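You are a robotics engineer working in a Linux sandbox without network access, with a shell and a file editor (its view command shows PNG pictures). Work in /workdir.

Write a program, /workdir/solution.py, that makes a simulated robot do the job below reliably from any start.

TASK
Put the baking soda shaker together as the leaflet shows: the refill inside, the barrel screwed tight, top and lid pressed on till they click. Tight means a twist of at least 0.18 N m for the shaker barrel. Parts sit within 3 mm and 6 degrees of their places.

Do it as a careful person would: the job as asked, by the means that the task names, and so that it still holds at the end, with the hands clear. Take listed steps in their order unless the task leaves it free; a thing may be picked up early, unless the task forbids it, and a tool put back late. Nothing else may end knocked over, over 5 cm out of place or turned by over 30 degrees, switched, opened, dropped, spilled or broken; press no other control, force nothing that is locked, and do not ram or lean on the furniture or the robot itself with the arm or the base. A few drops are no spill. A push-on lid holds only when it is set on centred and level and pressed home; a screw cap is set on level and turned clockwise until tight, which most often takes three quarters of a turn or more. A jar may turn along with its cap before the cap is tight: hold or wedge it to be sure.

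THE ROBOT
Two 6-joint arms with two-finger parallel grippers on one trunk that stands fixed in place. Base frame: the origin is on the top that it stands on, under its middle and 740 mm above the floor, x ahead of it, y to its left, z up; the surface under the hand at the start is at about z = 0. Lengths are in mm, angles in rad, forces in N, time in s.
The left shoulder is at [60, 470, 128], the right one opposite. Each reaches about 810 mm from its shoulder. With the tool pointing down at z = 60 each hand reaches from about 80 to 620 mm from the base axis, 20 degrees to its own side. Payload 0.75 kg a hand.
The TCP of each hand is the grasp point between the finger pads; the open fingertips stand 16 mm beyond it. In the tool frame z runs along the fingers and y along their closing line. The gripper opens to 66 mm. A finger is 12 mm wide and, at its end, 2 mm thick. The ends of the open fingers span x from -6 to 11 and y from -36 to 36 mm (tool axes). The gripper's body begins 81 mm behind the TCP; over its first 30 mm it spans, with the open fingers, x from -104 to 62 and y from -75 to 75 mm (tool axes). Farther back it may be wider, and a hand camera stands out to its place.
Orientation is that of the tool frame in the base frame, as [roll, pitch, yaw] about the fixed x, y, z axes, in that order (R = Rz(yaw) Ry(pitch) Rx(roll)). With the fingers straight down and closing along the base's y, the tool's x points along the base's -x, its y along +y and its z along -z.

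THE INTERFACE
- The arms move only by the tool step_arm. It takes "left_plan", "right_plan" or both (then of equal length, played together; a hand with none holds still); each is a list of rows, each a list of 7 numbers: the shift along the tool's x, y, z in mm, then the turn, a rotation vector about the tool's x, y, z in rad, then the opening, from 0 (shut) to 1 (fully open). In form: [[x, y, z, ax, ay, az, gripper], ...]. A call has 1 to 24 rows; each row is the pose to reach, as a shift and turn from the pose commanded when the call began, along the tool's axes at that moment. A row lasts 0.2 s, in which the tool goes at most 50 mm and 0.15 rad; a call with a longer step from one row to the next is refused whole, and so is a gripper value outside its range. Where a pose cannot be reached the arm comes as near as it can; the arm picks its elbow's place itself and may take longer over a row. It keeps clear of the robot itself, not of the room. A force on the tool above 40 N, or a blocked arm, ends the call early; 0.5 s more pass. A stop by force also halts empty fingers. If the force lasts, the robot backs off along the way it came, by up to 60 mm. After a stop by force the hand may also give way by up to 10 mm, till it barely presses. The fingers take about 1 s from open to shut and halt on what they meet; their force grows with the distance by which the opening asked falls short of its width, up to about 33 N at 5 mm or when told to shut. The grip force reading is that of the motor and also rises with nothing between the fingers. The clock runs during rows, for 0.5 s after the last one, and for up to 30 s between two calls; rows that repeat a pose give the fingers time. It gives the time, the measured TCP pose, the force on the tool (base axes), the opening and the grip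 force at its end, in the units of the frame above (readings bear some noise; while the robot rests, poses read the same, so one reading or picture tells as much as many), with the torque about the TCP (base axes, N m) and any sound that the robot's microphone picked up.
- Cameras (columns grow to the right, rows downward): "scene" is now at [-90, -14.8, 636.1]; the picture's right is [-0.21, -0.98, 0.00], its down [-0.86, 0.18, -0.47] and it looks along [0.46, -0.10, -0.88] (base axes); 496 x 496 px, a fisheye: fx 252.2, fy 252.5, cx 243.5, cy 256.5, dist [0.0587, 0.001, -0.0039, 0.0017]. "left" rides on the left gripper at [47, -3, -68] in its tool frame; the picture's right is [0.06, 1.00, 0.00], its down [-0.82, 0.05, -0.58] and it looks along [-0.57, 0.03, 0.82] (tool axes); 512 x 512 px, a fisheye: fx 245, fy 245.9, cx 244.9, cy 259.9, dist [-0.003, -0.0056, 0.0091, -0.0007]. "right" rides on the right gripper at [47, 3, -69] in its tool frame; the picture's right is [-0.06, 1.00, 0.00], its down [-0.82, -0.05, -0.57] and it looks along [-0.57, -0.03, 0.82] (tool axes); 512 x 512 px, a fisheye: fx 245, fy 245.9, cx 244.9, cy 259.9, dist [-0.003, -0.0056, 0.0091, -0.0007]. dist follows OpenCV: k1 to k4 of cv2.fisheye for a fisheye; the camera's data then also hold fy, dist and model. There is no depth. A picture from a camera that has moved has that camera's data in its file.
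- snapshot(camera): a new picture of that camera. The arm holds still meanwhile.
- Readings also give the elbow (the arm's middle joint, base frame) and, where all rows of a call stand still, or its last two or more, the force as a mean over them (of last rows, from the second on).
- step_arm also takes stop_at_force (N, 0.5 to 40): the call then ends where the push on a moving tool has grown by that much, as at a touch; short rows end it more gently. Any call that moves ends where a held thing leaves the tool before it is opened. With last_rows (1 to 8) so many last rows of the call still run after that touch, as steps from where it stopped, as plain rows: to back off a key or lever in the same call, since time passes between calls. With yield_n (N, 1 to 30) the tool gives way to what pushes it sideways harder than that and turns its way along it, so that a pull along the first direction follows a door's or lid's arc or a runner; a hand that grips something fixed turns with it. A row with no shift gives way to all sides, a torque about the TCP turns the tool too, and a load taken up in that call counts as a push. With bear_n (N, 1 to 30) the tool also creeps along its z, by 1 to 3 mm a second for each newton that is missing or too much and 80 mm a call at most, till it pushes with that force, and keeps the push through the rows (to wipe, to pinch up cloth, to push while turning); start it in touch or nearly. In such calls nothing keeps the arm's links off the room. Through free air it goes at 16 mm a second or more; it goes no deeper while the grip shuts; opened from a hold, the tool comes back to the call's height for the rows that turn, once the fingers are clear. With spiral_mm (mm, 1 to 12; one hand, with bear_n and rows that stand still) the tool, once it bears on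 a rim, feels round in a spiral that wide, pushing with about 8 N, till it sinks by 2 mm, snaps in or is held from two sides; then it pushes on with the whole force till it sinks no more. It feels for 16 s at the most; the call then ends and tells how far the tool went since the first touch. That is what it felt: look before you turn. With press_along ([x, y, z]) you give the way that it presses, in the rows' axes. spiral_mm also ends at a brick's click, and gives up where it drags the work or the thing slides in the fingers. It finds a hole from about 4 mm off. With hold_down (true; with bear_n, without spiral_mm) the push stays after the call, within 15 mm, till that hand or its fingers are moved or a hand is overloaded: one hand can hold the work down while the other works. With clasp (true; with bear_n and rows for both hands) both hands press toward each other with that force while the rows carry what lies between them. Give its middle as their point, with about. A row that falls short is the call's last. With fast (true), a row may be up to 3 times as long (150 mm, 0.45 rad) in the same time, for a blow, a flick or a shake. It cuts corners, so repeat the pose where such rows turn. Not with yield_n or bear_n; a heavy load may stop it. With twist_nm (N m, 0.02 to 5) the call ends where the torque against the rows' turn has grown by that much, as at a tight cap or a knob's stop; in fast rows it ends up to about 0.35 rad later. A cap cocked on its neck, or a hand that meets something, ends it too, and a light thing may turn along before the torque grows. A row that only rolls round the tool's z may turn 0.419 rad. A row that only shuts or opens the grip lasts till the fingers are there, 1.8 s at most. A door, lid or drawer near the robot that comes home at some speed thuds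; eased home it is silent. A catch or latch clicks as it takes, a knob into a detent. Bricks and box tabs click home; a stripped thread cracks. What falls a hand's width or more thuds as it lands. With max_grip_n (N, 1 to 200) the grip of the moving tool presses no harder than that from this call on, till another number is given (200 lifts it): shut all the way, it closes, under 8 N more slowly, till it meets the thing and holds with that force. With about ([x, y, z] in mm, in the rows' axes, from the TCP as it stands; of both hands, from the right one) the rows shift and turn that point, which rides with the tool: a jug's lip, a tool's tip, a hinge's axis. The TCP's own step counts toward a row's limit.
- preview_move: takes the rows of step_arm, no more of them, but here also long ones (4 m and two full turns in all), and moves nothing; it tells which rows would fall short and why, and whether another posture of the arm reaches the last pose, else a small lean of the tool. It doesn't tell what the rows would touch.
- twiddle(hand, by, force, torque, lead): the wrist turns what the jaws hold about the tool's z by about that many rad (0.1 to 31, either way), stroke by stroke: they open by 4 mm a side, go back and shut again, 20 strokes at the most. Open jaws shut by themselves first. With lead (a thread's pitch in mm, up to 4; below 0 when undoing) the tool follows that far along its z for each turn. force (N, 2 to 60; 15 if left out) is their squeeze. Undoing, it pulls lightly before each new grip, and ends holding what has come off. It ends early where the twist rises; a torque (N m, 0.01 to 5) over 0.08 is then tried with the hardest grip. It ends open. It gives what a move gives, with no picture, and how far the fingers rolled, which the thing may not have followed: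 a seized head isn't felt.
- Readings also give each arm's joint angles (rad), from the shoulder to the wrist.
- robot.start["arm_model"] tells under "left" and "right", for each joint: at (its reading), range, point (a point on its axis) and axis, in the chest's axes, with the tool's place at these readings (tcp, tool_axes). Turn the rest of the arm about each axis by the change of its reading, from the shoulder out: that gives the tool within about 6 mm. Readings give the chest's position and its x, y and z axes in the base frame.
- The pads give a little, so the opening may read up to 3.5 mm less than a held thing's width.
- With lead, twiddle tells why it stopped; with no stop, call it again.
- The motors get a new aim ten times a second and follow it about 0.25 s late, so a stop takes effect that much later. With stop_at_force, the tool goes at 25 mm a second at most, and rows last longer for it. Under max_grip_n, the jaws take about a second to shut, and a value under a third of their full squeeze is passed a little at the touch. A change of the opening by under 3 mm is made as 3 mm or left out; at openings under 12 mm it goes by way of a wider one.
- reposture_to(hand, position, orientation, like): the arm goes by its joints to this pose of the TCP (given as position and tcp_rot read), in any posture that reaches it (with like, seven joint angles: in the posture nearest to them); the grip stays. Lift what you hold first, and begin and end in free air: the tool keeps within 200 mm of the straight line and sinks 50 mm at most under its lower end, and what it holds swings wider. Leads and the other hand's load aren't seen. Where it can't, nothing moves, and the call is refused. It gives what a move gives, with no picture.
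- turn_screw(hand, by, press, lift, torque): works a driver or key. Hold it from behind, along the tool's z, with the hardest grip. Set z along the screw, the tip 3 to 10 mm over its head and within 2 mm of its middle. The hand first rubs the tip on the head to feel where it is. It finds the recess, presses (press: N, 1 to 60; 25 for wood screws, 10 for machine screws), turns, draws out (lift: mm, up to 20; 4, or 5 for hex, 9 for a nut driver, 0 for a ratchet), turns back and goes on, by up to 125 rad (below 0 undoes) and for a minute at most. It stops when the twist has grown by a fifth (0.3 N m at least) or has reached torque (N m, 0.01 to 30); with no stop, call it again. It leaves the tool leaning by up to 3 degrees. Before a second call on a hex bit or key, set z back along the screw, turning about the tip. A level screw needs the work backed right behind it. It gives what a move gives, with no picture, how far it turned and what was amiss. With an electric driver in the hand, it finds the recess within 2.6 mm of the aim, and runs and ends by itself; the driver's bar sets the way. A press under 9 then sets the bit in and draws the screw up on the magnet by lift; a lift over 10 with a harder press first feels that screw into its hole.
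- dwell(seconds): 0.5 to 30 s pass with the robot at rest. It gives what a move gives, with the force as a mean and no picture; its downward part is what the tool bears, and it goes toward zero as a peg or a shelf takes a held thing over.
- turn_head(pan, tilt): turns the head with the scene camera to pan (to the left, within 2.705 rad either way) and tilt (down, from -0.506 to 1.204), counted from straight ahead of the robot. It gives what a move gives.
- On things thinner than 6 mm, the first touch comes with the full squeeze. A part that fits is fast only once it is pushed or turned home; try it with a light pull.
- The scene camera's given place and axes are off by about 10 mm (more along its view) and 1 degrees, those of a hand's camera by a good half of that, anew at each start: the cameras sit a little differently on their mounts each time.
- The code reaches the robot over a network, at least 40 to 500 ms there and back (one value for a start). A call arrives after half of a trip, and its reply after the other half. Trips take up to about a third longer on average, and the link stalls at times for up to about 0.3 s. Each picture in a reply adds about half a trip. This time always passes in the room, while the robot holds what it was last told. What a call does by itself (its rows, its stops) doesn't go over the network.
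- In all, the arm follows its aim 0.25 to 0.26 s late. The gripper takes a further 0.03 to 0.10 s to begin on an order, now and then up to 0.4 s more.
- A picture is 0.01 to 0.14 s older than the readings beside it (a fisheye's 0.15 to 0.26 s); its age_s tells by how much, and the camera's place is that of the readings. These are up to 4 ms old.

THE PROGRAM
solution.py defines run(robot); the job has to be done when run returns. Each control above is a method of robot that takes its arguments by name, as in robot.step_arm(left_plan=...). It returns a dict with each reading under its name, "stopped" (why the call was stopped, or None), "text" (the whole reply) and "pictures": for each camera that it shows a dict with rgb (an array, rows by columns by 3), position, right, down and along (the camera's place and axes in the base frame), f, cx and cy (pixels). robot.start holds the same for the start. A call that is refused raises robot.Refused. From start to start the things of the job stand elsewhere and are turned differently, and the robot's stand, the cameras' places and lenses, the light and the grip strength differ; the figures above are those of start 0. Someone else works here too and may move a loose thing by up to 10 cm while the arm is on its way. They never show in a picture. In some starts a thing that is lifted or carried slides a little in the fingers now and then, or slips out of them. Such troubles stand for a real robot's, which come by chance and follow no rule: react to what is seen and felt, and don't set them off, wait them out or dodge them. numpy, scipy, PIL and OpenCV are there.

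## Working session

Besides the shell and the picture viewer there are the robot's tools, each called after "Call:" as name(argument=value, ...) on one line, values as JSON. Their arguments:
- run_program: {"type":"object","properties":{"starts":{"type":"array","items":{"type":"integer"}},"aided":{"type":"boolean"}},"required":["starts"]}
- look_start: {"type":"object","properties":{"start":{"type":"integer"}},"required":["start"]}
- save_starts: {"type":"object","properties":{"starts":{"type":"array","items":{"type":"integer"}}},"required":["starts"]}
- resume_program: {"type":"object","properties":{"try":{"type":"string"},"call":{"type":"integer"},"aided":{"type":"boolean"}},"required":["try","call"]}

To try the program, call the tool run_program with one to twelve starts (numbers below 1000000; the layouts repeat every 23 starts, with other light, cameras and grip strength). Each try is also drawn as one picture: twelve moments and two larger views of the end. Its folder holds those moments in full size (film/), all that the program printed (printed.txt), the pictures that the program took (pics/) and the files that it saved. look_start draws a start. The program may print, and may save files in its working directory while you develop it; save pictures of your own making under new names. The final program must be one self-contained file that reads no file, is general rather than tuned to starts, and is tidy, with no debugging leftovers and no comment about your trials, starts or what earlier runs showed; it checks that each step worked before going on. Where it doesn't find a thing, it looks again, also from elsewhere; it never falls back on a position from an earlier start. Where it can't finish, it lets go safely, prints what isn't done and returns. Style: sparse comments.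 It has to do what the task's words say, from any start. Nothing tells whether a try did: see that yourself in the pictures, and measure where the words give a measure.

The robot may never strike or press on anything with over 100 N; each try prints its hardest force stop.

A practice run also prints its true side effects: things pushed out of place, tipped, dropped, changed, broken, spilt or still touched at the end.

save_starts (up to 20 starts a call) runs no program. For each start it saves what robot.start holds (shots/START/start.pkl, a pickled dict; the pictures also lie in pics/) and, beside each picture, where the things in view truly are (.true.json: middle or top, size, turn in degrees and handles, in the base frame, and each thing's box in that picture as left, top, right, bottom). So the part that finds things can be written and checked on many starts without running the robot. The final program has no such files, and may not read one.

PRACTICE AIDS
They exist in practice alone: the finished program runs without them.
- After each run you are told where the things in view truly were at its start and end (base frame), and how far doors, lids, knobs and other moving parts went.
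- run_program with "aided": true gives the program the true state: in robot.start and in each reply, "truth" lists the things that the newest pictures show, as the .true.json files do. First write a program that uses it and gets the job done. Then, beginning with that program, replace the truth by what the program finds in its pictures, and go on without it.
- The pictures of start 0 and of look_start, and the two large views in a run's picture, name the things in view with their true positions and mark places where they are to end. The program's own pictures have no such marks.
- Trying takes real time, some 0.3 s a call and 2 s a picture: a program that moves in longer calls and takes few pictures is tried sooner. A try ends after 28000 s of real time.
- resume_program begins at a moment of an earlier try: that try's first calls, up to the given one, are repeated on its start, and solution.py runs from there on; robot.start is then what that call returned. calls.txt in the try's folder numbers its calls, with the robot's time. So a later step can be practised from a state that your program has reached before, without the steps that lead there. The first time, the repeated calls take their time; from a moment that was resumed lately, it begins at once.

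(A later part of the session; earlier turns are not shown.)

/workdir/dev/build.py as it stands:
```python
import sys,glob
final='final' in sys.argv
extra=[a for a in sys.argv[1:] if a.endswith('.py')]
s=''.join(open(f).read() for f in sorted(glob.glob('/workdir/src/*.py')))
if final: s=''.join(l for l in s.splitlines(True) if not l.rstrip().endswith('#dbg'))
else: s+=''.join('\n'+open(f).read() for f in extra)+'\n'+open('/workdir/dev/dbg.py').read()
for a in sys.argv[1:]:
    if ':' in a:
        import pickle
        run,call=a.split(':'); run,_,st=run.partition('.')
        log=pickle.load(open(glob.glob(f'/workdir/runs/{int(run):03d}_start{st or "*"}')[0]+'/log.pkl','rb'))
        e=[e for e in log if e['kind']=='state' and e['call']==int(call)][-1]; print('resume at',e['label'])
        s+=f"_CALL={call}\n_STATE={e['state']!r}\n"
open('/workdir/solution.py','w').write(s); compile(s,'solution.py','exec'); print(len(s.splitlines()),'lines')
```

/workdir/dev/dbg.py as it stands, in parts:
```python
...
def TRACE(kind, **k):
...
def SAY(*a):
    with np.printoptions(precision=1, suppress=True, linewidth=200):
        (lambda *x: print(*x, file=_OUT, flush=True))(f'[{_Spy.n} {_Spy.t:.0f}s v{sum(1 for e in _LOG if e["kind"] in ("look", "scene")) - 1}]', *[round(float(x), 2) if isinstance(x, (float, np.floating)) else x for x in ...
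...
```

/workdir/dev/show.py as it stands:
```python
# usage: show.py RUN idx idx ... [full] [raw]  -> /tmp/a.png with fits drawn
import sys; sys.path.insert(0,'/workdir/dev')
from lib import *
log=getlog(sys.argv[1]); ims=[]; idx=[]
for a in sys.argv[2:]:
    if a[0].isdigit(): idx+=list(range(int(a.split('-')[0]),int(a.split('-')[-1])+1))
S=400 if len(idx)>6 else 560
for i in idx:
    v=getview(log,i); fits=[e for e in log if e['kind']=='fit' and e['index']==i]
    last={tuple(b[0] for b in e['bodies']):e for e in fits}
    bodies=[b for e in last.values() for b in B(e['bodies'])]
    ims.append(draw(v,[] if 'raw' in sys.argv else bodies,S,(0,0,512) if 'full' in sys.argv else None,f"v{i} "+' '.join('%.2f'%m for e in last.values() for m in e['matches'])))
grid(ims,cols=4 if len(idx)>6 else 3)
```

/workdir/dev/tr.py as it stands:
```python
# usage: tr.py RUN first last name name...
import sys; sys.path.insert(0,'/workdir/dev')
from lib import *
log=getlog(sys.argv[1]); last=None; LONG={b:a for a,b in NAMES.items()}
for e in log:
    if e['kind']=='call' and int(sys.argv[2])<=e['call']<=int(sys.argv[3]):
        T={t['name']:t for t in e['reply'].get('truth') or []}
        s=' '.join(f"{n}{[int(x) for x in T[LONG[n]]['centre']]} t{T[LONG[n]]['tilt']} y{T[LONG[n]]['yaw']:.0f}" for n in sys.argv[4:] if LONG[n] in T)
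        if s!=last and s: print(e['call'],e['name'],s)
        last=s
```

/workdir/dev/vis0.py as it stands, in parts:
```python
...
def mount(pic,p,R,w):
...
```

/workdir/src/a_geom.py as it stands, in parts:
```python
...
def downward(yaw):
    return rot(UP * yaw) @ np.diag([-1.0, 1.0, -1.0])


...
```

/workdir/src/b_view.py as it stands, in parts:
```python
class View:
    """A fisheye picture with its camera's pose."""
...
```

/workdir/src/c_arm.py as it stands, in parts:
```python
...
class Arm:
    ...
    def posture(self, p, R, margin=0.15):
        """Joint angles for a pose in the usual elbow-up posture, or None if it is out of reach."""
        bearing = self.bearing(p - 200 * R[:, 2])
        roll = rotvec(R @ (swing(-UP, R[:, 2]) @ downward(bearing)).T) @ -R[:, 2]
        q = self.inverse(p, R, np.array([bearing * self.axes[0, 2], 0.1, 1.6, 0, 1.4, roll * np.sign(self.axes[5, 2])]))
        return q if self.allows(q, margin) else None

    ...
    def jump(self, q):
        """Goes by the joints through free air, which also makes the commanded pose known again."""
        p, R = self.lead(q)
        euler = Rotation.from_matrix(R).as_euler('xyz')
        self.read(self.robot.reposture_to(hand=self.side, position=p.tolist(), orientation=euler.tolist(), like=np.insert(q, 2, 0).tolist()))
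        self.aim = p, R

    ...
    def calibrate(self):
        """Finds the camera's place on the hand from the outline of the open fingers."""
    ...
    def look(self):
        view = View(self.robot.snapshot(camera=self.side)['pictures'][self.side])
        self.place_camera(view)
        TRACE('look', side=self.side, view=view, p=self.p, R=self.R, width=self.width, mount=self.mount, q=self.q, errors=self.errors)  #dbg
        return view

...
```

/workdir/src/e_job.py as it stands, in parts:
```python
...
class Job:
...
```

```bash
cd /workdir; cat runs/033*/say.txt | grep -v -E "  (held|stack) " | cut -c1-240
```

```text
[155 0s v-1] CHECK seal
[155 0s v-1] CHECK holding seal
[155 0s v-1] travel left [266.9  16.5 128.5] room 34.63 z 150.0 46
[163 237s v1]   gate refill goal 4 gap 1.74 off [-5.1  0.6 -0.1] F [ 3.8 -9.7  2.8] R(3,4,84.0 t2)
[165 238s v2]   gate refill goal 3 gap 3.97 off [ 1.  -0.2  0. ] F [-0.7  1.2 -1.3] R(0,1,84.0 t1)
[167 241s v3]   gate refill goal -4.5 gap -4.9 off [-0.2  0.9 -0. ] F [ 2.1 -6.   2.5] R(0,2,75.0 t1)
[169 242s v4]   gate cup goal 4 gap 3.71 off [-0.8  0.9 -0. ] F [ 0.2 -1.1  4. ] R(0,1,61.0 t1)
[171 245s v5]   gate cup goal -4.5 gap -4.24 off [0.2 0.3 0. ] F [0.3 0.6 8.1] R(0,0,54.0 t3)
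[172 247s v5]   sink 52.79 F [ 0.   0.9 22.3] R(0,0,53.0 t5)
[176 250s v6]   ring 56.75 [ 0.5  0.1 -0. ] R(0,-1,54.0 t4)
[179 254s v6]   press 5.0 level 52.88 tilt [ 0. -0.] F [-2.1  6.9  1.3]  R(1,-1,52.0 t2) T(222,-10,38 t0 y8)
[181 256s v6]   press 10.0 level 52.43 tilt [0.1 0.2] F [-0.8  2.2  7.5]  R(1,-1,52.0 t1) T(222,-10,38 t0 y8)
[183 258s v6]   press 15.0 level 52.33 tilt [0.1 0.2] F [ 0.4 -1.5 12.9]  R(1,-1,52.0 t1) T(222,-10,38 t0 y8)
[185 260s v6]   press 20.0 level 43.77 tilt [-0.1  0.6] F [ 1.1 -5.5  8.7]  R(0,0,48.0 t11) T(222,-10,38 t0 y8)
[187 263s v6]   press 20.0 level 42.34 tilt [-0.   0.2] F [ 0.3 -5.  17.9]  R(0,0,48.0 t13) T(222,-11,38 t0 y8)
[189 265s v6]   press 25.0 level 42.05 tilt [-0.   0.1] F [ 1.4 -5.7 22.3]  R(0,0,48.0 t13) T(222,-11,38 t0 y8)
[191 267s v6]   press 30.0 level 41.96 tilt [0.1 0. ] F [-1.4  4.9 24.6]  R(0,0,48.0 t13) T(222,-11,38 t0 y8)
[194 272s v6] travel left [197.5  61.4 116.5] room 38.43 z 150.0 27
[199 282s v7] INSPECT seal 0.54 level 42.53 ang 7.58 off 1.39 R(0,0,48.0 t13) T(222,-11,38 t0 y9)
[199 282s v7] CHECK barrel
[199 282s v7] grip plan barrel left room 63.88 lean 0.0 q [ 0.6 -0.4  2.6 -0.1  1.  -0. ]
[199 282s v7] travel left [218. 374. 118.] room 34.86 z 116.71 12
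[202 287s v8]   find barrel 0.78 moved [5.6 0.9 1.5] ang 0.09 tool [ -3.3   2.5 108.8] T(218,374,38 t0 y-32)
[204 290s v9]   find barrel 0.68 moved [0.2 0.  0.1] ang 0.32 tool [-0.5  0.1 84.1] T(218,374,38 t0 y-32)
[206 291s v10]   find barrel 0.7 moved [ 0.3 -0.   0.3] ang 0.11 tool [-0.3  0.2 80.3] T(218,374,38 t0 y-32)
[208 294s v11]   find barrel 0.66 moved [-0.1 -0.2 -0.5] ang 0.34 tool [-1.6 -1.1 53.5] T(218,374,38 t0 y-32)
[210 295s v12]   find barrel 0.63 moved [-0.4  0.2  0. ] ang 0.14 tool [ 1.7 -0.3 54. ] T(218,374,38 t0 y-32)
[210 295s v12]   miss [ 1.3 -0.2  0. ]
[212 299s v12] gripped barrel 51.5 33.0
[214 301s v13] CHECK holding barrel
[214 301s v13] travel left [266.2  16.5 163.3] room 21.03 z 170.0 19
[221 312s v15]   gate refill goal 4 gap 4.68 off [-1.1  0.6  0. ] F [ 1.1 -4.4  2.3] R(-1,1,91.0 t1)
[223 315s v16]   gate refill goal -4.5 gap -7.41 off [-0.4  1.1  0. ] F [ 2.  -8.4  2.8] R(-2,1,79.0 t1)
[225 316s v17]   gate refill goal 4 gap 2.41 off [-0.1  1.2  0. ] F [ 3.4 -7.5  3.8] R(-1,1,76.0 t1)
[227 319s v18]   gate refill goal -4.5 gap -4.71 off [-0.5 -0.4  0. ] F [ 2.3 -5.9  3. ] R(-1,1,69.0 t1)
[229 320s v19]   gate cup goal 4 gap 4.08 off [ 0.5 -0.9  0. ] F [ 0.8 -2.6  7.7] R(0,0,62.0 t1)
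[231 323s v20]   gate cup goal -4.5 gap -2.79 off [0. 0. 0.] F [-1.2  1.8  7.9] R(1,0,54.0 t0)
[232 325s v20]   sink 53.56 F [ 2.2 -8.8 12.5] R(0,0,54.0 t0)
[233 326s v20]   sink 53.48 F [ 2.1 -6.1 13.9] R(0,0,54.0 t0)
[236 329s v20]   screw 0.78 level 52.96 tilt [0.5 0.2] F [ 1.7 -6.9 15. ] T [0.02, 0.07, 0.09] R(0,0,54.0 t0) T(221,-10,92 t0 y-24) T(221,-10,38 t0 y8)
[238 332s v20]   screw -0.2 level 52.27 tilt [0.3 0.3] F [-1.5  1.4 11.1] T [-0.24, 0.06, 0.09] R(0,0,53.0 t0) T(221,-10,91 t0 y-80) T(221,-10,38 t0 y8)
[240 334s v20]   screw -1.18 level 51.86 tilt [0.2 0.5] F [-1.9  2.2 11. ] T [-0.52, -0.22, 0.07] R(0,0,53.0 t0) T(222,-10,91 t0 y-137) T(222,-10,38 t0 y7)
[242 337s v20]   screw -2.15 level 51.4 tilt [0.2 0.9] F [-2.2  2.5 11.5] T [-0.57, -0.04, 0.09] R(0,-1,52.0 t1) T(223,-11,90 t1 y167) T(223,-10,38 t1 y5)
[244 339s v20]   screw -2.72 level 50.96 tilt [0.1 1.1] F [ 0.9 -2.1 14. ] T [-0.06, 0.14, 0.11] R(0,0,52.0 t0) T(224,-10,90 t0 y135) T(224,-10,38 t0 y2)
[249 351s v21]   find barrel 0.54 moved [0.4 0.8 1.4] ang 0.94 tool [ 1.7 -0.5 51.9] T(224,-10,90 t0 y136)
[253 355s v22]   find barrel 0.53 moved [ 0.3 -0.1 -0.2] ang 0.39 tool [-0.7  0.7 53.5] T(224,-10,90 t0 y136)
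[262 365s v24]   screw 1.83 level 52.66 tilt [0.6 0.1] F [ 0.4 -1.5 12.5] T [-0.2, 0.02, 0.14] R(0,0,51.0 t0) T(224,-10,89 t0 y80) T(224,-10,38 t0 y2)
[264 368s v24]   screw 0.84 level 51.96 tilt [0.4 0.1] F [-0.1 -1.8 10.5] T [-0.46, 0.01, 0.09] R(0,0,51.0 t0) T(224,-10,89 t0 y24) T(224,-10,38 t0 y2)
[266 370s v24]   screw -0.13 level 51.0 tilt [ 0.3 -0.1] F [ 1.  -4.3 12.5] T [-0.27, 0.13, 0.1] R(0,0,51.0 t0) T(224,-10,89 t0 y-33) T(224,-10,38 t0 y1)
[268 372s v24]   screw -1.12 level 50.49 tilt [0.1 0.1] F [-2.3  4.3  8.2] T [-0.61, -0.16, 0.04] R(0,0,50.0 t0) T(224,-9,88 t0 y-89) T(224,-9,38 t0 y1)
[270 375s v24]   screw -2.1 level 49.94 tilt [0.2 0.4] F [ 1.1 -3.8 10.3] T [-0.47, 0.0, 0.09] R(0,0,50.0 t0) T(224,-9,88 t0 y-145) T(224,-9,38 t0 y1)
[272 377s v24]   screw -2.8 level 49.63 tilt [0.2 0.6] F [-1.3  6.8  6.7] T [-0.67, 0.03, 0.05] R(0,0,49.0 t0) T(224,-9,87 t0 y175) T(224,-9,38 t0 y0)
[277 390s v25]   find barrel 0.55 moved [-0.2  0.1  0.6] ang 0.47 tool [ 3.5  0.3 51.2] T(224,-9,87 t0 y175)
[279 391s v26]   find barrel 0.5 moved [ 0.1 -0.  -0. ] ang 0.12 tool [-0.1  0.5 54.2] T(224,-9,87 t0 y175)
[287 401s v28]   screw 1.82 level 49.43 tilt [-0.4 -0.3] F [  2.3 -10.1  17.4] T [0.42, 0.34, 0.11] R(0,0,49.0 t0) T(224,-9,87 t0 y119) T(224,-9,38 t0 y0)
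[289 403s v28]   screw 0.84 level 48.91 tilt [-0.4 -0.4] F [  3.4 -10.4  16.9] T [0.5, 0.24, 0.12] R(0,0,48.0 t0) T(224,-9,86 t0 y63) T(224,-9,38 t0 y0)
[291 406s v28]   screw -0.12 level 48.49 tilt [-0.6 -0.3] F [ 0.8 -4.2 14.5] T [0.03, -0.03, 0.3] R(0,0,48.0 t0) T(225,-7,86 t0 y8) T(225,-7,38 t0 y-12)
[293 408s v28]   screw -1.09 level 47.84 tilt [-0.5 -0.1] F [-1.5  4.6  9.4] T [-0.31, -0.14, 0.28] R(0,0,48.0 t0) T(227,-6,86 t0 y-48) T(227,-6,38 t0 y-67)
[295 411s v28]   screw -2.07 level 46.83 tilt [-0.5  0.2] F [ 1.5 -2.4 11.8] T [0.01, 0.01, 0.3] R(0,0,48.0 t0) T(228,-7,86 t0 y-103) T(228,-7,38 t0 y-122)
[297 413s v28]   screw -2.77 level 46.25 tilt [-0.8  0.3] F [ 1.8 -8.2 15.2] T [0.19, 0.02, 0.42] R(0,0,48.0 t0) T(224,-7,86 t0 y-143) T(224,-7,38 t0 y-162)
[302 425s v29]   find barrel 0.51 moved [-0.3  0.3  2.6] ang 0.7 tool [ 1.1 -0.2 50.5] T(224,-6,86 t0 y-144)
[306 429s v30]   find barrel 0.53 moved [-0.1  0.2 -0.3] ang 0.14 tool [ 0.4 -0.9 53.8] T(224,-6,86 t0 y-144)
[314 441s v32]   < step_arm ['stopped in row 7 (left hand): the torque grew by the amount asked; the commanded pose is now the measured one']
[315 441s v32]   screw 1.87 level 46.82 tilt [-0.6 -0.3] F [-2.   6.6 -0.1] T [-0.41, -0.08, -0.03] R(0,0,48.0 t0) T(223,-6,86 t0 y164) T(223,-6,38 t0 y145)
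[318 445s v32] travel left [199.   63.7 136.4] room 38.03 z 170.0 28
[323 455s v33] INSPECT barrel 0.76 level 47.98 ang 0.29 off 0.11 R(0,0,48.0 t0) T(223,-6,38 t0 y146)
[323 455s v33] CHECK band
[323 455s v33] grip plan band left room 91.5 lean 0.0 q [ 0.8  0.5  1.5 -0.1  1.2 -0.1]
[323 455s v33] travel left [376.3 122.5  88. ] room 31.89 z 142.76 8
[326 460s v34]   find band 0.72 moved [ 2.  -2.1 -1.9] ang 0.3 tool [-2.9  1.  84. ] T(375,124,23 t0 y-6)
[328 462s v35]   find band 0.76 moved [-0.2 -0.2  0.4] ang 0.13 tool [-0.2  1.  55.1] T(375,124,23 t0 y-6)
[331 464s v36]   find band 0.71 moved [ 0.3 -0.1 -0.1] ang 0.11 tool [ 1.6  0.7 49.4] T(375,124,23 t0 y-6)
[333 466s v37]   find band 0.73 moved [-0.3 -0.   0.3] ang 0.18 tool [ 0.1  0.7 38.6] T(375,124,23 t0 y-6)
[335 468s v38]   find band 0.74 moved [ 0.   0.4 -0.4] ang 0.17 tool [ 2.6  0.4 39.2] T(375,124,23 t0 y-6)
[335 468s v38]   miss [ 0.6  0.3 -0.3]
[337 475s v38] gripped band 45.9 0.0
[339 477s v39] CHECK holding band
[339 477s v39] travel left [267.9  22.2 169.3] room 35.2 z 190.0 22
[346 490s v41]   gate barrel goal 4 gap 5.04 off [-1.4  0.2  0. ] F [  3.4 -10.8   3.2] R(1,1,111.0 t0)
[348 492s v42]   gate barrel goal -4.5 gap -4.35 off [-0.4  0.2  0. ] F [ 2.6 -9.7  4.3] R(0,0,103.0 t0)
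[349 495s v42]   sink 82.69 F [ 2.6 -9.9 10.5] R(0,0,84.0 t1)
[350 497s v42]   sink 83.11 F [-0.4  1.5 33.4] R(-1,0,85.0 t2)
[354 501s v43]   ring 89.06 [ 0.9 -1.   0. ] R(0,0,61.0 t0)
[356 503s v44]   ring 88.54 [-1.1 -0.9  0. ] R(0,0,61.0 t0)
[358 505s v45]   ring 88.22 [ 0.4 -0.9 -0. ] R(0,0,61.0 t0)
[360 506s v46]   ring 87.08 [-0.2 -0.2  0. ] R(0,0,61.0 t0)
[363 510s v46]   press 5.0 level 81.85 tilt [0.  0.2] F [ 0.7 -4.   1. ]  R(0,0,61.0 t0) T(224,-7,38 t0 y146)
[365 512s v46]   press 5.0 level 79.55 tilt [0.  0.2] F [ 2.1 -6.6  2.9]  R(0,0,61.0 t0) T(224,-7,38 t0 y146)
[367 514s v46]   press 5.0 level 76.45 tilt [0.  0.2] F [ 2.  -6.8  2.9]  R(0,0,61.0 t0) T(224,-7,38 t0 y146)
[369 516s v46]   press 5.0 level 74.15 tilt [0.  0.2] F [ 3.3 -7.1  3.1]  R(0,0,61.0 t0) T(224,-7,38 t0 y146)
[371 519s v46]   press 5.0 level 72.35 tilt [0.  0.2] F [ 2.1 -6.7  2.8]  R(0,0,61.0 t0) T(224,-7,38 t0 y146)
[373 521s v46]   press 5.0 level 69.45 tilt [0.1 0.2] F [ 2.3 -6.4  2.5]  R(-1,0,61.0 t0) T(224,-7,38 t0 y146)
[375 523s v46]   press 5.0 level 68.04 tilt [0.2 0.2] F [ 2.7 -6.3  3.2]  R(0,0,61.0 t0) T(224,-7,38 t0 y146)
[377 525s v46]   press 10.0 level 64.1 tilt [0.1 0.4] F [-1.   5.   1.4]  R(0,0,61.0 t0) T(224,-7,38 t0 y146)
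[379 527s v46]   press 10.0 level 61.89 tilt [0.  0.5] F [ 0.2 -1.4  5.9]  R(0,0,61.0 t0) T(224,-7,38 t0 y146)
[381 529s v46]   press 10.0 level 61.82 tilt [0.1 0.3] F [ 1.9 -8.  11.4]  R(0,0,61.0 t0) T(224,-7,38 t0 y146)
[383 532s v46]   press 15.0 level 61.83 tilt [0.2 0.2] F [ 0.9 -0.1 11.1]  R(0,0,61.0 t0) T(224,-7,38 t0 y146)
[385 534s v46]   press 20.0 level 61.84 tilt [0.2 0.1] F [ 0.   0.1 16.6]  R(-1,0,61.0 t0) T(224,-7,38 t0 y146)
[387 536s v46]   press 25.0 level 61.84 tilt [0.2 0.1] F [ 2.9 -7.9 23.8]  R(-1,0,61.0 t0) T(224,-7,38 t0 y146)
[389 538s v46]   press 30.0 level 61.87 tilt [0.1 0.1] F [ 3.5 -9.7 31.8]  R(-1,0,61.0 t0) T(224,-7,38 t0 y146)
[392 542s v46] travel left [198.9  64.4 135.9] room 38.6 z 170.0 27
[397 552s v47] INSPECT band 0.67 level 60.23 ang 3.53 off 0.27 R(-1,0,61.0 t0) T(224,-7,38 t0 y146)
[397 552s v47] CHECK sieve
[397 552s v47] grip plan sieve right room 50.86 lean 0.0 q [ 1.1 -0.   2.3 -0.   0.8  0.1]
[397 552s v47] travel left [300. 470. 230.] room 47.81 z 134.19 19
[400 560s v47] travel right [ 198.  -226.3   75.5] room 35.79 z 231.15 16
[403 565s v48]   find sieve 0.74 moved [ 2.5  0.4 -1.7] ang 0.97 tool [ 0.9 -2.4 67.8] T(197,-228,17 t0 y31)
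[405 567s v49]   find sieve 0.73 moved [-0.2  0.3 -0.1] ang 0.93 tool [ 1.9 -1.  40. ] T(197,-228,17 t0 y31)
[407 569s v50]   find sieve 0.73 moved [ 0.3  0.3 -0.1] ang 0.27 tool [ 1.8 -0.1 36.9] T(197,-228,17 t0 y31)
[409 571s v51]   find sieve 0.74 moved [-0.  -0.1  0.6] ang 0.49 tool [ 2.   0.3 25.3] T(197,-228,17 t0 y31)
[409 571s v51]   miss [0.  0.3 0.5]
[411 575s v51] gripped sieve 51.8 10.1
[413 576s v52] CHECK holding sieve
[413 576s v52] travel right [267.3 -34.5 153.6] room 30.32 z 170.0 24
[420 589s v54]   gate barrel goal 4 gap 4.26 off [-1.4 -0.3  0. ] F [2.7 8.  3.3] R(0,-1,110.5 t1)
[422 592s v55]   gate barrel goal -4.5 gap -5.88 off [ 0.2 -0.8 -0. ] F [2.5 9.3 2.8] R(-1,0,100.5 t1)
[423 594s v55]   sink 98.42 F [ 3.4 10.   8.8] R(-1,0,99.5 t1)
[425 596s v55]   press 5.0 level 98.56 tilt [ 0.  -0.7] F [ -3.3 -11.1  -0.2]  R(-1,-1,99.5 t1) T(224,-7,38 t0 y146)
[427 598s v55]   press 10.0 level 98.57 tilt [ 0.  -0.7] F [-2.9 -9.7  4.5]  R(-1,-1,99.5 t1) T(224,-7,38 t0 y146)
[430 602s v55] travel right [198.1 -77.2 143.9] room 30.68 z 170.0 27
[435 612s v56] INSPECT sieve 0.73 level 98.38 ang 1.67 off 1.27 R(0,1,98.5 t0) T(224,-7,38 t0 y146)
[435 612s v56] CHECK top
[435 612s v56] grip plan top right room 57.82 lean 0.0 q [ 0.9  0.3  1.9 -0.   1.   0.1]
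[435 612s v56] travel right [ 299.3 -171.4   91.5] room 35.26 z 146.27 7
[438 616s v57]   find top 0.66 moved [ 2.3  1.7 -2.6] ang 1.32 tool [-1.7  0.3 83.4] T(298,-173,25 t0 y11)
[440 618s v58]   find top 0.67 moved [-0.6 -1.1  0.9] ang 2.55 tool [ 0.5  0.2 57.8] T(298,-173,25 t0 y11)
[442 620s v59]   find top 0.67 moved [-0.2  0.2  0.6] ang 1.81 tool [ 1.5 -0.2 51.5] T(298,-173,25 t0 y11)
[444 622s v60]   find top 0.65 moved [-0.4  0.2  0.1] ang 0.06 tool [ 3.   0.  24.2] T(298,-173,25 t0 y11)
[444 622s v60]   miss [ 0.7  0.5 -0.8]
[446 625s v60] gripped top 58.6 22.6
[448 627s v61] CHECK holding top
[448 627s v61] travel right [267.2 -35.3 161.2] room 22.94 z 170.0 23
[455 640s v63]   gate sieve goal 4.0 gap 5.13 off [2.6 2.8 0.1] F [-0.2  0.9  1.3] R(0,3,119.5 t1)
[457 642s v64]   gate sieve goal 3.0 gap -1.05 off [-0.6  1.6  0. ] F [ 4.9 15.9  1.7] R(2,0,113.5 t2)
[459 644s v65]   gate sieve goal 3.0 gap -1.01 off [-0.8  1.2  0. ] F [ 4.9 15.6  0.8] R(2,0,113.5 t2)
[461 646s v66]   gate sieve goal -4.5 gap -6.67 off [-0.6  0.7  0. ] F [ 5.  14.   1.4] R(1,-1,107.5 t2)
[462 648s v66]   sink 94.6 F [ 2.5 10.6  9.1] R(0,0,95.5 t1)
[463 650s v66]   sink 94.4 F [ 2.5  7.9 10.8] R(0,0,95.5 t1)
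[465 651s v66]   press 5.0 level 94.89 tilt [1.5 1.9] F [-2.  -5.6  0. ]  R(0,-1,95.5 t1) T(224,-7,38 t0 y145)
[467 653s v66]   press 10.0 level 94.6 tilt [1.5 1.8] F [0.5 4.6 7.2]  R(0,-1,95.5 t1) T(224,-7,38 t0 y145)
[469 656s v66]   press 15.0 level 94.39 tilt [1.5 1.7] F [ 0.6 -1.4 10.2]  R(0,-1,95.5 t1) T(224,-7,38 t0 y145)
[471 658s v66]   press 20.0 level 93.87 tilt [1.6 1.7] F [ 0.5  3.3 16.9]  R(0,-1,95.5 t1) T(224,-7,38 t0 y145)
[472 660s v66]   < step_arm ['heard: snap']
[473 660s v66]   press 25.0 level 89.2 tilt [1.5 1.4] F [ 0.2  1.7 17.3] heard: snap R(0,0,94.5 t0) T(224,-8,38 t0 y146)
[475 662s v66]   press 25.0 level 85.29 tilt [1.5 1.3] F [ 3.1  8.6 19.8] heard: snap R(0,0,94.5 t0) T(224,-8,38 t0 y146)
[477 664s v66]   press 25.0 level 82.9 tilt [1.5 1.3] F [ 1.2  4.8 24.6] heard: snap R(0,0,94.5 t0) T(224,-8,38 t0 y146)
[479 666s v66]   press 25.0 level 82.87 tilt [1.6 1.5] F [ 3.3  8.8 27.1] heard: snap R(-1,0,94.5 t0) T(224,-8,38 t0 y146)
[481 668s v66]   press 30.0 level 82.9 tilt [1.5 1.6] F [ 1.4  4.8 29.6] heard: snap R(-1,0,94.5 t0) T(224,-8,38 t0 y146)
[484 673s v66] travel right [199.  -78.2 154.4] room 20.15 z 170.0 27
[489 682s v67] INSPECT top 0.67 level 92.78 ang 2.17 off 0.43 R(0,0,94.5 t0) T(224,-8,38 t0 y146)
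[489 682s v67] CHECK lid
[489 682s v67] grip plan lid left room 10.23 lean 0.0 q [ 1.4  0.3  1.8 -0.   1.   1.7]
[489 682s v67] travel right [ 300. -470.  230.] room 46.54 z 151.6 19
[492 691s v67] travel left [110.9  76.7  62.9] room 10.23 z 226.02 17
[495 696s v68]   find lid 0.83 moved [ 0.2  1.8 -2.5] ang 4.59 tool [-0.9  1.2 60.9] T(109,76,6 t0 y-167)
[498 699s v69]   find lid 0.83 moved [0.5 0.  0.6] ang 2.7 tool [ 2.1 -0.5 35.8] T(109,76,6 t0 y-167)
[501 701s v70]   find lid 0.8 moved [ 0.  0. -0.] ang 0.56 tool [ 1.9 -0.1 33.5] T(109,76,6 t0 y-167)
[503 703s v71]   find lid 0.79 moved [ 0.2 -0.3  0.1] ang 0.47 tool [ 1.7 -3.  18.9] T(109,76,6 t0 y-167)
[505 705s v72]   find lid 0.8 moved [-0.4  0.3 -0.1] ang 0.16 tool [ 1.1  0.9 20.7] T(109,76,6 t0 y-167)
[505 705s v72]   miss [-0.9  0.9  1.2]
[507 708s v72] gripped lid 48.0 22.2
[509 710s v73] CHECK holding lid
[509 710s v73] travel left [266.4  19.9 167.5] room 7.86 z 150.0 5
[516 718s v75]   gate top goal 4 gap 4.6 off [ 0.6 -0.2  0. ] F [ 1.  -3.5  0.3] R(0,-1,129.1 t1)
[518 721s v76]   gate top goal -4.5 gap -5.28 off [-0.2  0.5 -0. ] F [ 2.9 -9.4  5.2] R(0,1,119.1 t1)
[519 723s v76]   sink 118.19 F [  2.6 -10.5  11.4] R(0,1,119.1 t1)
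[521 725s v76]   press 5.0 level 118.53 tilt [ 0.9 -0.2] F [-4.3 10.4 -2. ]  R(-1,1,119.1 t0) T(224,-8,38 t0 y146)
[523 727s v76]   press 10.0 level 118.15 tilt [ 0.9 -0.4] F [  2.9 -10.3  14.4]  R(0,1,119.1 t0) T(224,-8,38 t0 y146)
[525 729s v76]   press 15.0 level 118.25 tilt [ 0.9 -0.4] F [-1.   4.6  8.8]  R(0,1,119.1 t0) T(224,-8,38 t0 y146)
[527 731s v76]   press 20.0 level 118.15 tilt [ 0.9 -0.4] F [-1.9  3.5 14.9]  R(0,1,119.1 t0) T(224,-8,38 t0 y146)
[528 733s v76]   < step_arm ['heard: snap']
[529 733s v76]   press 25.0 level 116.85 tilt [ 0.9 -0.4] F [ 0.6 -2.7 21.7] heard: snap R(-1,1,118.1 t0) T(224,-8,38 t0 y146)
[531 735s v76]   press 30.0 level 116.14 tilt [ 0.9 -0.4] F [ 0.2 -0.5 25.6] heard: snap R(-1,1,118.1 t0) T(224,-8,38 t0 y146)
[534 740s v76] travel left [199.4  64.4 156.9] room 37.9 z 190.0 27
[539 749s v77] INSPECT lid 0.67 level 117.19 ang 1.3 off 0.04 R(0,1,118.1 t0) T(224,-8,38 t0 y146)
[539 749s v77] travel left [300. 470. 230.] room 48.16 z 153.76 19
```

View /workdir/runs/033_start19/film.png

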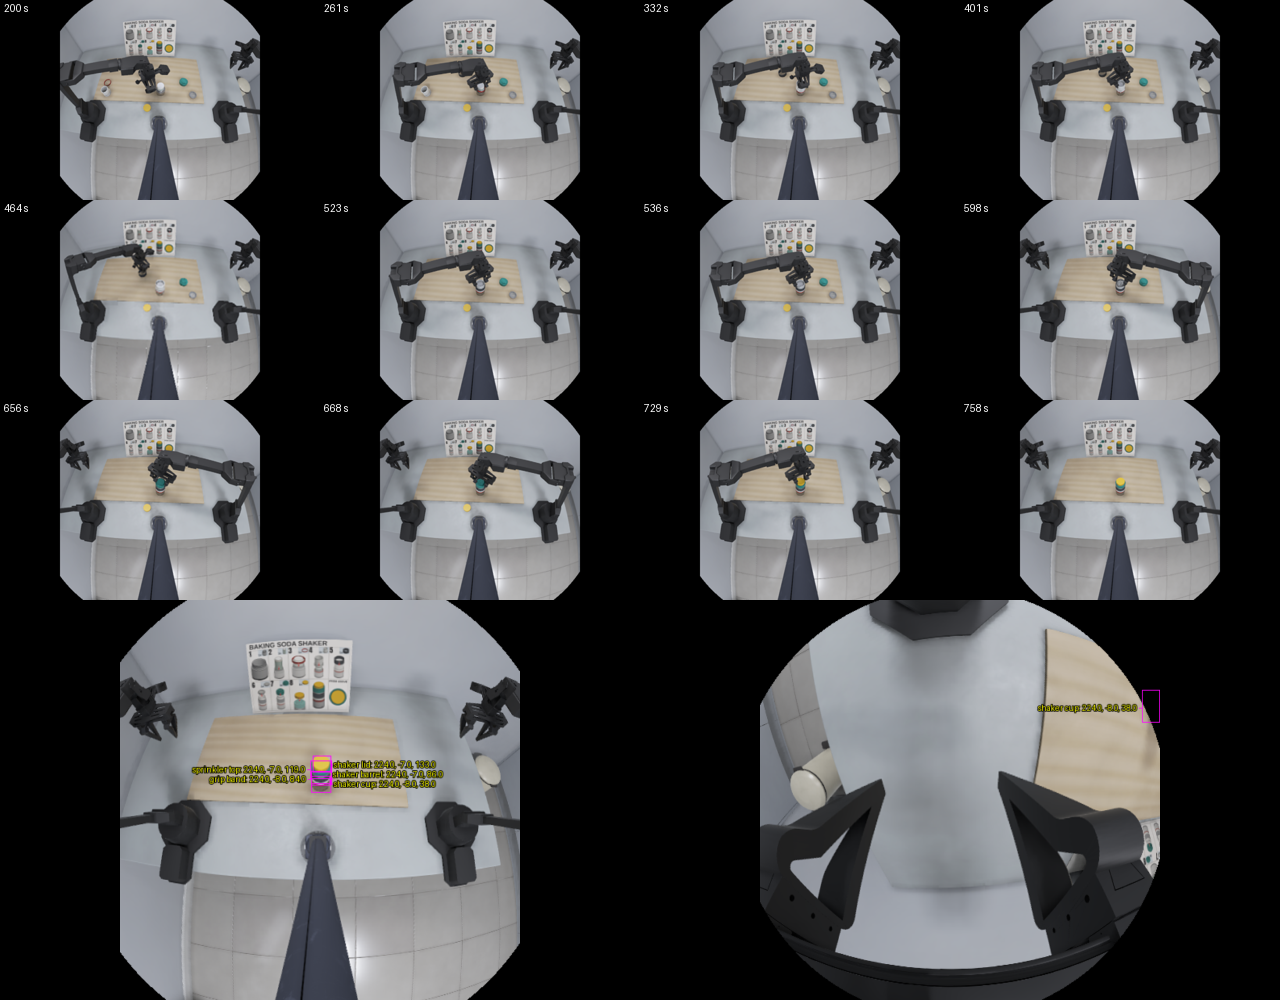

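```bash
cd /workdir; python3 dev/tr.py 33 180 330 seal barrel cup; python3 dev/show.py 33 7 33 47 56 67 77 raw
```

```text
180 step_arm seal[223, -11, 65] t1 y81 barrel[218, 374, 38] t0 y-32 cup[222, -10, 38] t0 y8
184 step_arm seal[222, -10, 61] t11 y81 barrel[218, 374, 38] t0 y-32 cup[222, -10, 38] t0 y8
186 step_arm seal[222, -11, 61] t13 y81 barrel[218, 374, 38] t0 y-32 cup[222, -11, 38] t0 y8
190 step_arm seal[222, -11, 61] t13 y80 barrel[218, 374, 38] t0 y-32 cup[222, -11, 38] t0 y8
192 step_arm seal[222, -11, 61] t13 y80 barrel[218, 374, 38] t0 y-32 cup[222, -11, 38] t0 y9
213 step_arm seal[222, -11, 61] t13 y80 barrel[218, 374, 71] t0 y-32 cup[222, -11, 38] t0 y9
214 snapshot seal[222, -11, 61] t13 y80 barrel[218, 374, 72] t0 y-32 cup[222, -11, 38] t0 y9
215 step_arm seal[222, -11, 61] t13 y80 barrel[215, 374, 144] t0 y-32 cup[222, -11, 38] t0 y9
216 step_arm seal[222, -11, 61] t13 y80 barrel[264, 14, 145] t1 y31 cup[222, -11, 38] t0 y9
217 step_arm seal[222, -11, 61] t13 y80 barrel[263, 15, 140] t1 y31 cup[222, -11, 38] t0 y9
219 step_arm seal[222, -11, 61] t13 y80 barrel[217, -11, 133] t1 y31 cup[222, -11, 38] t0 y9
220 step_arm seal[222, -11, 61] t13 y80 barrel[221, -10, 129] t1 y31 cup[222, -11, 38] t0 y9
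222 step_arm seal[222, -11, 61] t13 y80 barrel[220, -10, 117] t1 y31 cup[222, -11, 38] t0 y9
224 step_arm seal[222, -11, 61] t13 y80 barrel[221, -10, 114] t1 y31 cup[222, -11, 38] t0 y9
226 step_arm seal[222, -11, 61] t13 y80 barrel[221, -10, 107] t1 y31 cup[222, -11, 38] t0 y9
228 step_arm seal[222, -11, 61] t13 y80 barrel[222, -11, 100] t1 y32 cup[222, -11, 38] t0 y9
230 step_arm seal[222, -11, 58] t4 y81 barrel[222, -10, 93] t1 y32 cup[222, -11, 38] t0 y9
231 snapshot seal[222, -10, 58] t3 y80 barrel[222, -10, 92] t0 y32 cup[221, -10, 38] t0 y8
232 step_arm seal[221, -10, 57] t3 y80 barrel[221, -10, 92] t0 y32 cup[221, -10, 38] t0 y8
234 step_arm seal[222, -11, 57] t3 y80 barrel[222, -11, 92] t0 y32 cup[221, -10, 38] t0 y8
235 step_arm seal[222, -10, 57] t2 y80 barrel[221, -10, 92] t0 y-24 cup[221, -10, 38] t0 y8
237 step_arm seal[222, -10, 57] t2 y80 barrel[221, -10, 91] t0 y-80 cup[221, -10, 38] t0 y8
239 step_arm seal[222, -10, 57] t1 y79 barrel[222, -10, 91] t0 y-136 cup[221, -10, 38] t0 y7
240 snapshot seal[222, -10, 57] t1 y79 barrel[222, -10, 91] t0 y-137 cup[222, -10, 38] t0 y7
241 step_arm seal[223, -10, 57] t1 y77 barrel[223, -11, 90] t1 y168 cup[222, -10, 38] t1 y5
242 snapshot seal[223, -10, 57] t1 y77 barrel[223, -11, 90] t1 y167 cup[223, -10, 38] t1 y5
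243 step_arm seal[224, -10, 57] t1 y74 barrel[224, -10, 90] t0 y136 cup[224, -10, 38] t0 y2
244 snapshot seal[225, -10, 57] t1 y74 barrel[224, -10, 90] t0 y135 cup[224, -10, 38] t0 y2
245 step_arm seal[225, -10, 57] t1 y74 barrel[224, -10, 90] t0 y136 cup[224, -10, 38] t0 y2
246 step_arm seal[225, -10, 57] t0 y74 barrel[224, -10, 90] t0 y136 cup[224, -10, 38] t0 y2
261 step_arm seal[225, -10, 56] t0 y73 barrel[224, -10, 89] t0 y80 cup[224, -10, 38] t0 y2
263 step_arm seal[225, -10, 56] t0 y72 barrel[224, -10, 89] t0 y24 cup[224, -10, 38] t0 y2
265 step_arm seal[225, -10, 56] t0 y71 barrel[224, -10, 89] t0 y-32 cup[224, -10, 38] t0 y1
266 snapshot seal[225, -10, 56] t0 y71 barrel[224, -10, 89] t0 y-33 cup[224, -10, 38] t0 y1
267 step_arm seal[225, -10, 55] t0 y70 barrel[224, -9, 88] t0 y-89 cup[224, -9, 38] t0 y1
269 step_arm seal[225, -9, 55] t0 y69 barrel[224, -9, 88] t0 y-145 cup[224, -9, 38] t0 y1
271 step_arm seal[225, -9, 54] t0 y69 barrel[224, -9, 87] t0 y175 cup[224, -9, 38] t0 y0
284 snapshot seal[225, -9, 54] t0 y69 barrel[224, -9, 87] t0 y175 cup[224, -9, 38] t0 y1
285 step_arm seal[225, -9, 54] t0 y69 barrel[224, -9, 87] t0 y175 cup[224, -9, 38] t0 y0
286 step_arm seal[225, -9, 54] t0 y68 barrel[224, -9, 87] t0 y119 cup[224, -9, 38] t0 y0
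288 step_arm seal[225, -9, 53] t0 y68 barrel[224, -9, 86] t0 y63 cup[224, -9, 38] t0 y0
290 step_arm seal[226, -8, 53] t0 y56 barrel[225, -7, 86] t0 y8 cup[225, -7, 38] t0 y-12
292 step_arm seal[227, -7, 53] t0 y1 barrel[227, -6, 86] t0 y-47 cup[227, -6, 38] t0 y-67
293 snapshot seal[227, -7, 53] t0 y1 barrel[227, -6, 86] t0 y-48 cup[227, -6, 38] t0 y-67
294 step_arm seal[227, -7, 53] t0 y-55 barrel[228, -7, 86] t0 y-103 cup[228, -7, 38] t0 y-122
296 step_arm seal[223, -7, 53] t0 y-95 barrel[224, -7, 86] t0 y-143 cup[224, -7, 38] t0 y-162
298 step_arm seal[223, -6, 53] t0 y-95 barrel[224, -6, 86] t0 y-144 cup[224, -6, 38] t0 y-163
314 step_arm seal[223, -5, 53] t0 y-147 barrel[223, -6, 86] t0 y164 cup[223, -6, 38] t0 y145
316 step_arm seal[223, -5, 53] t0 y-147 barrel[223, -6, 86] t0 y165 cup[223, -6, 38] t0 y146
```

View /tmp/a.png

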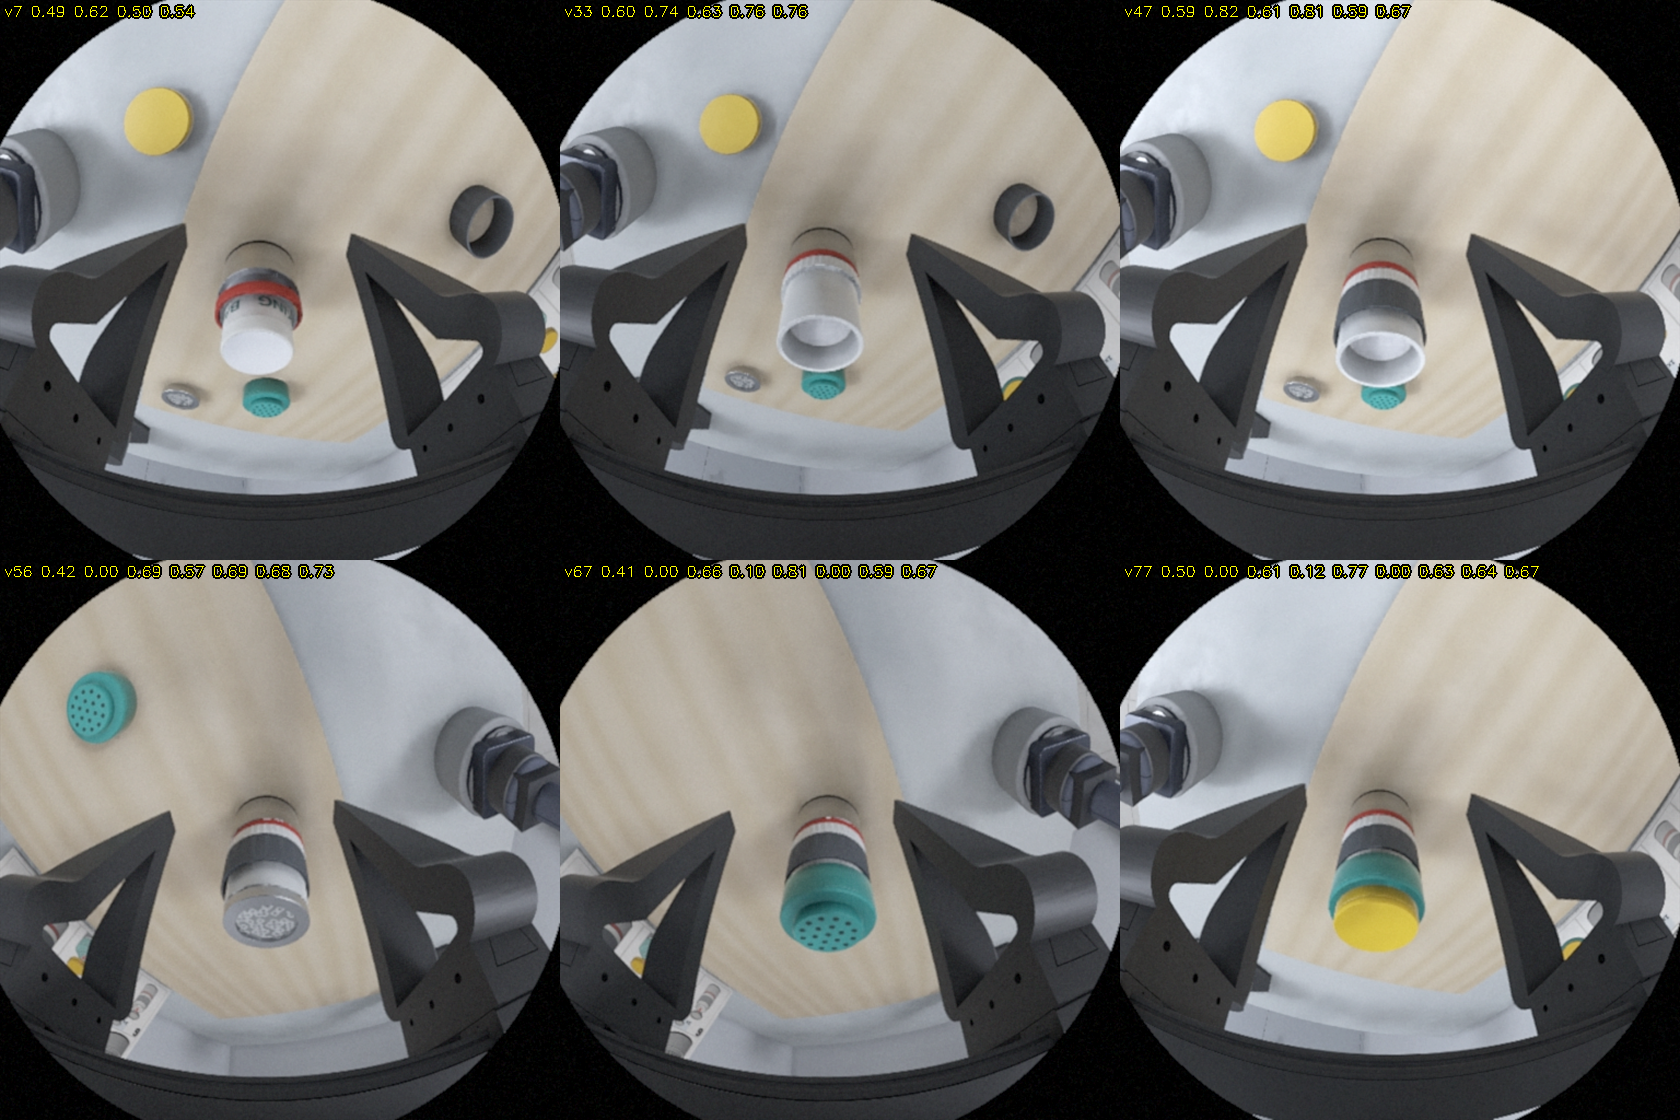

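```bash
cd /workdir
cat > dev/e10.py <<'E'
def run(robot):
    job = Job(robot)
    for arm in job.arms:
        ok = arm.calibrate()
        SAY('calibrated', arm.side, ok, arm.mount[0])
        arm.jump(arm.posture(np.array([300.0, 470.0 * arm.sign, 230.0]), downward(0.0)))
    for pan, tilt in ((0, 1.2), (0.5, 1.1)):
        robot.turn_head(pan=pan, tilt=tilt)
        TRACE('scene', view=View(robot.snapshot(camera='scene')['pictures']['scene']), truth=dict(robot.truth))
    for arm in job.arms:
        arm.look()
E
python3 dev/build.py dev/e10.py
```

```text
1208 lines
```

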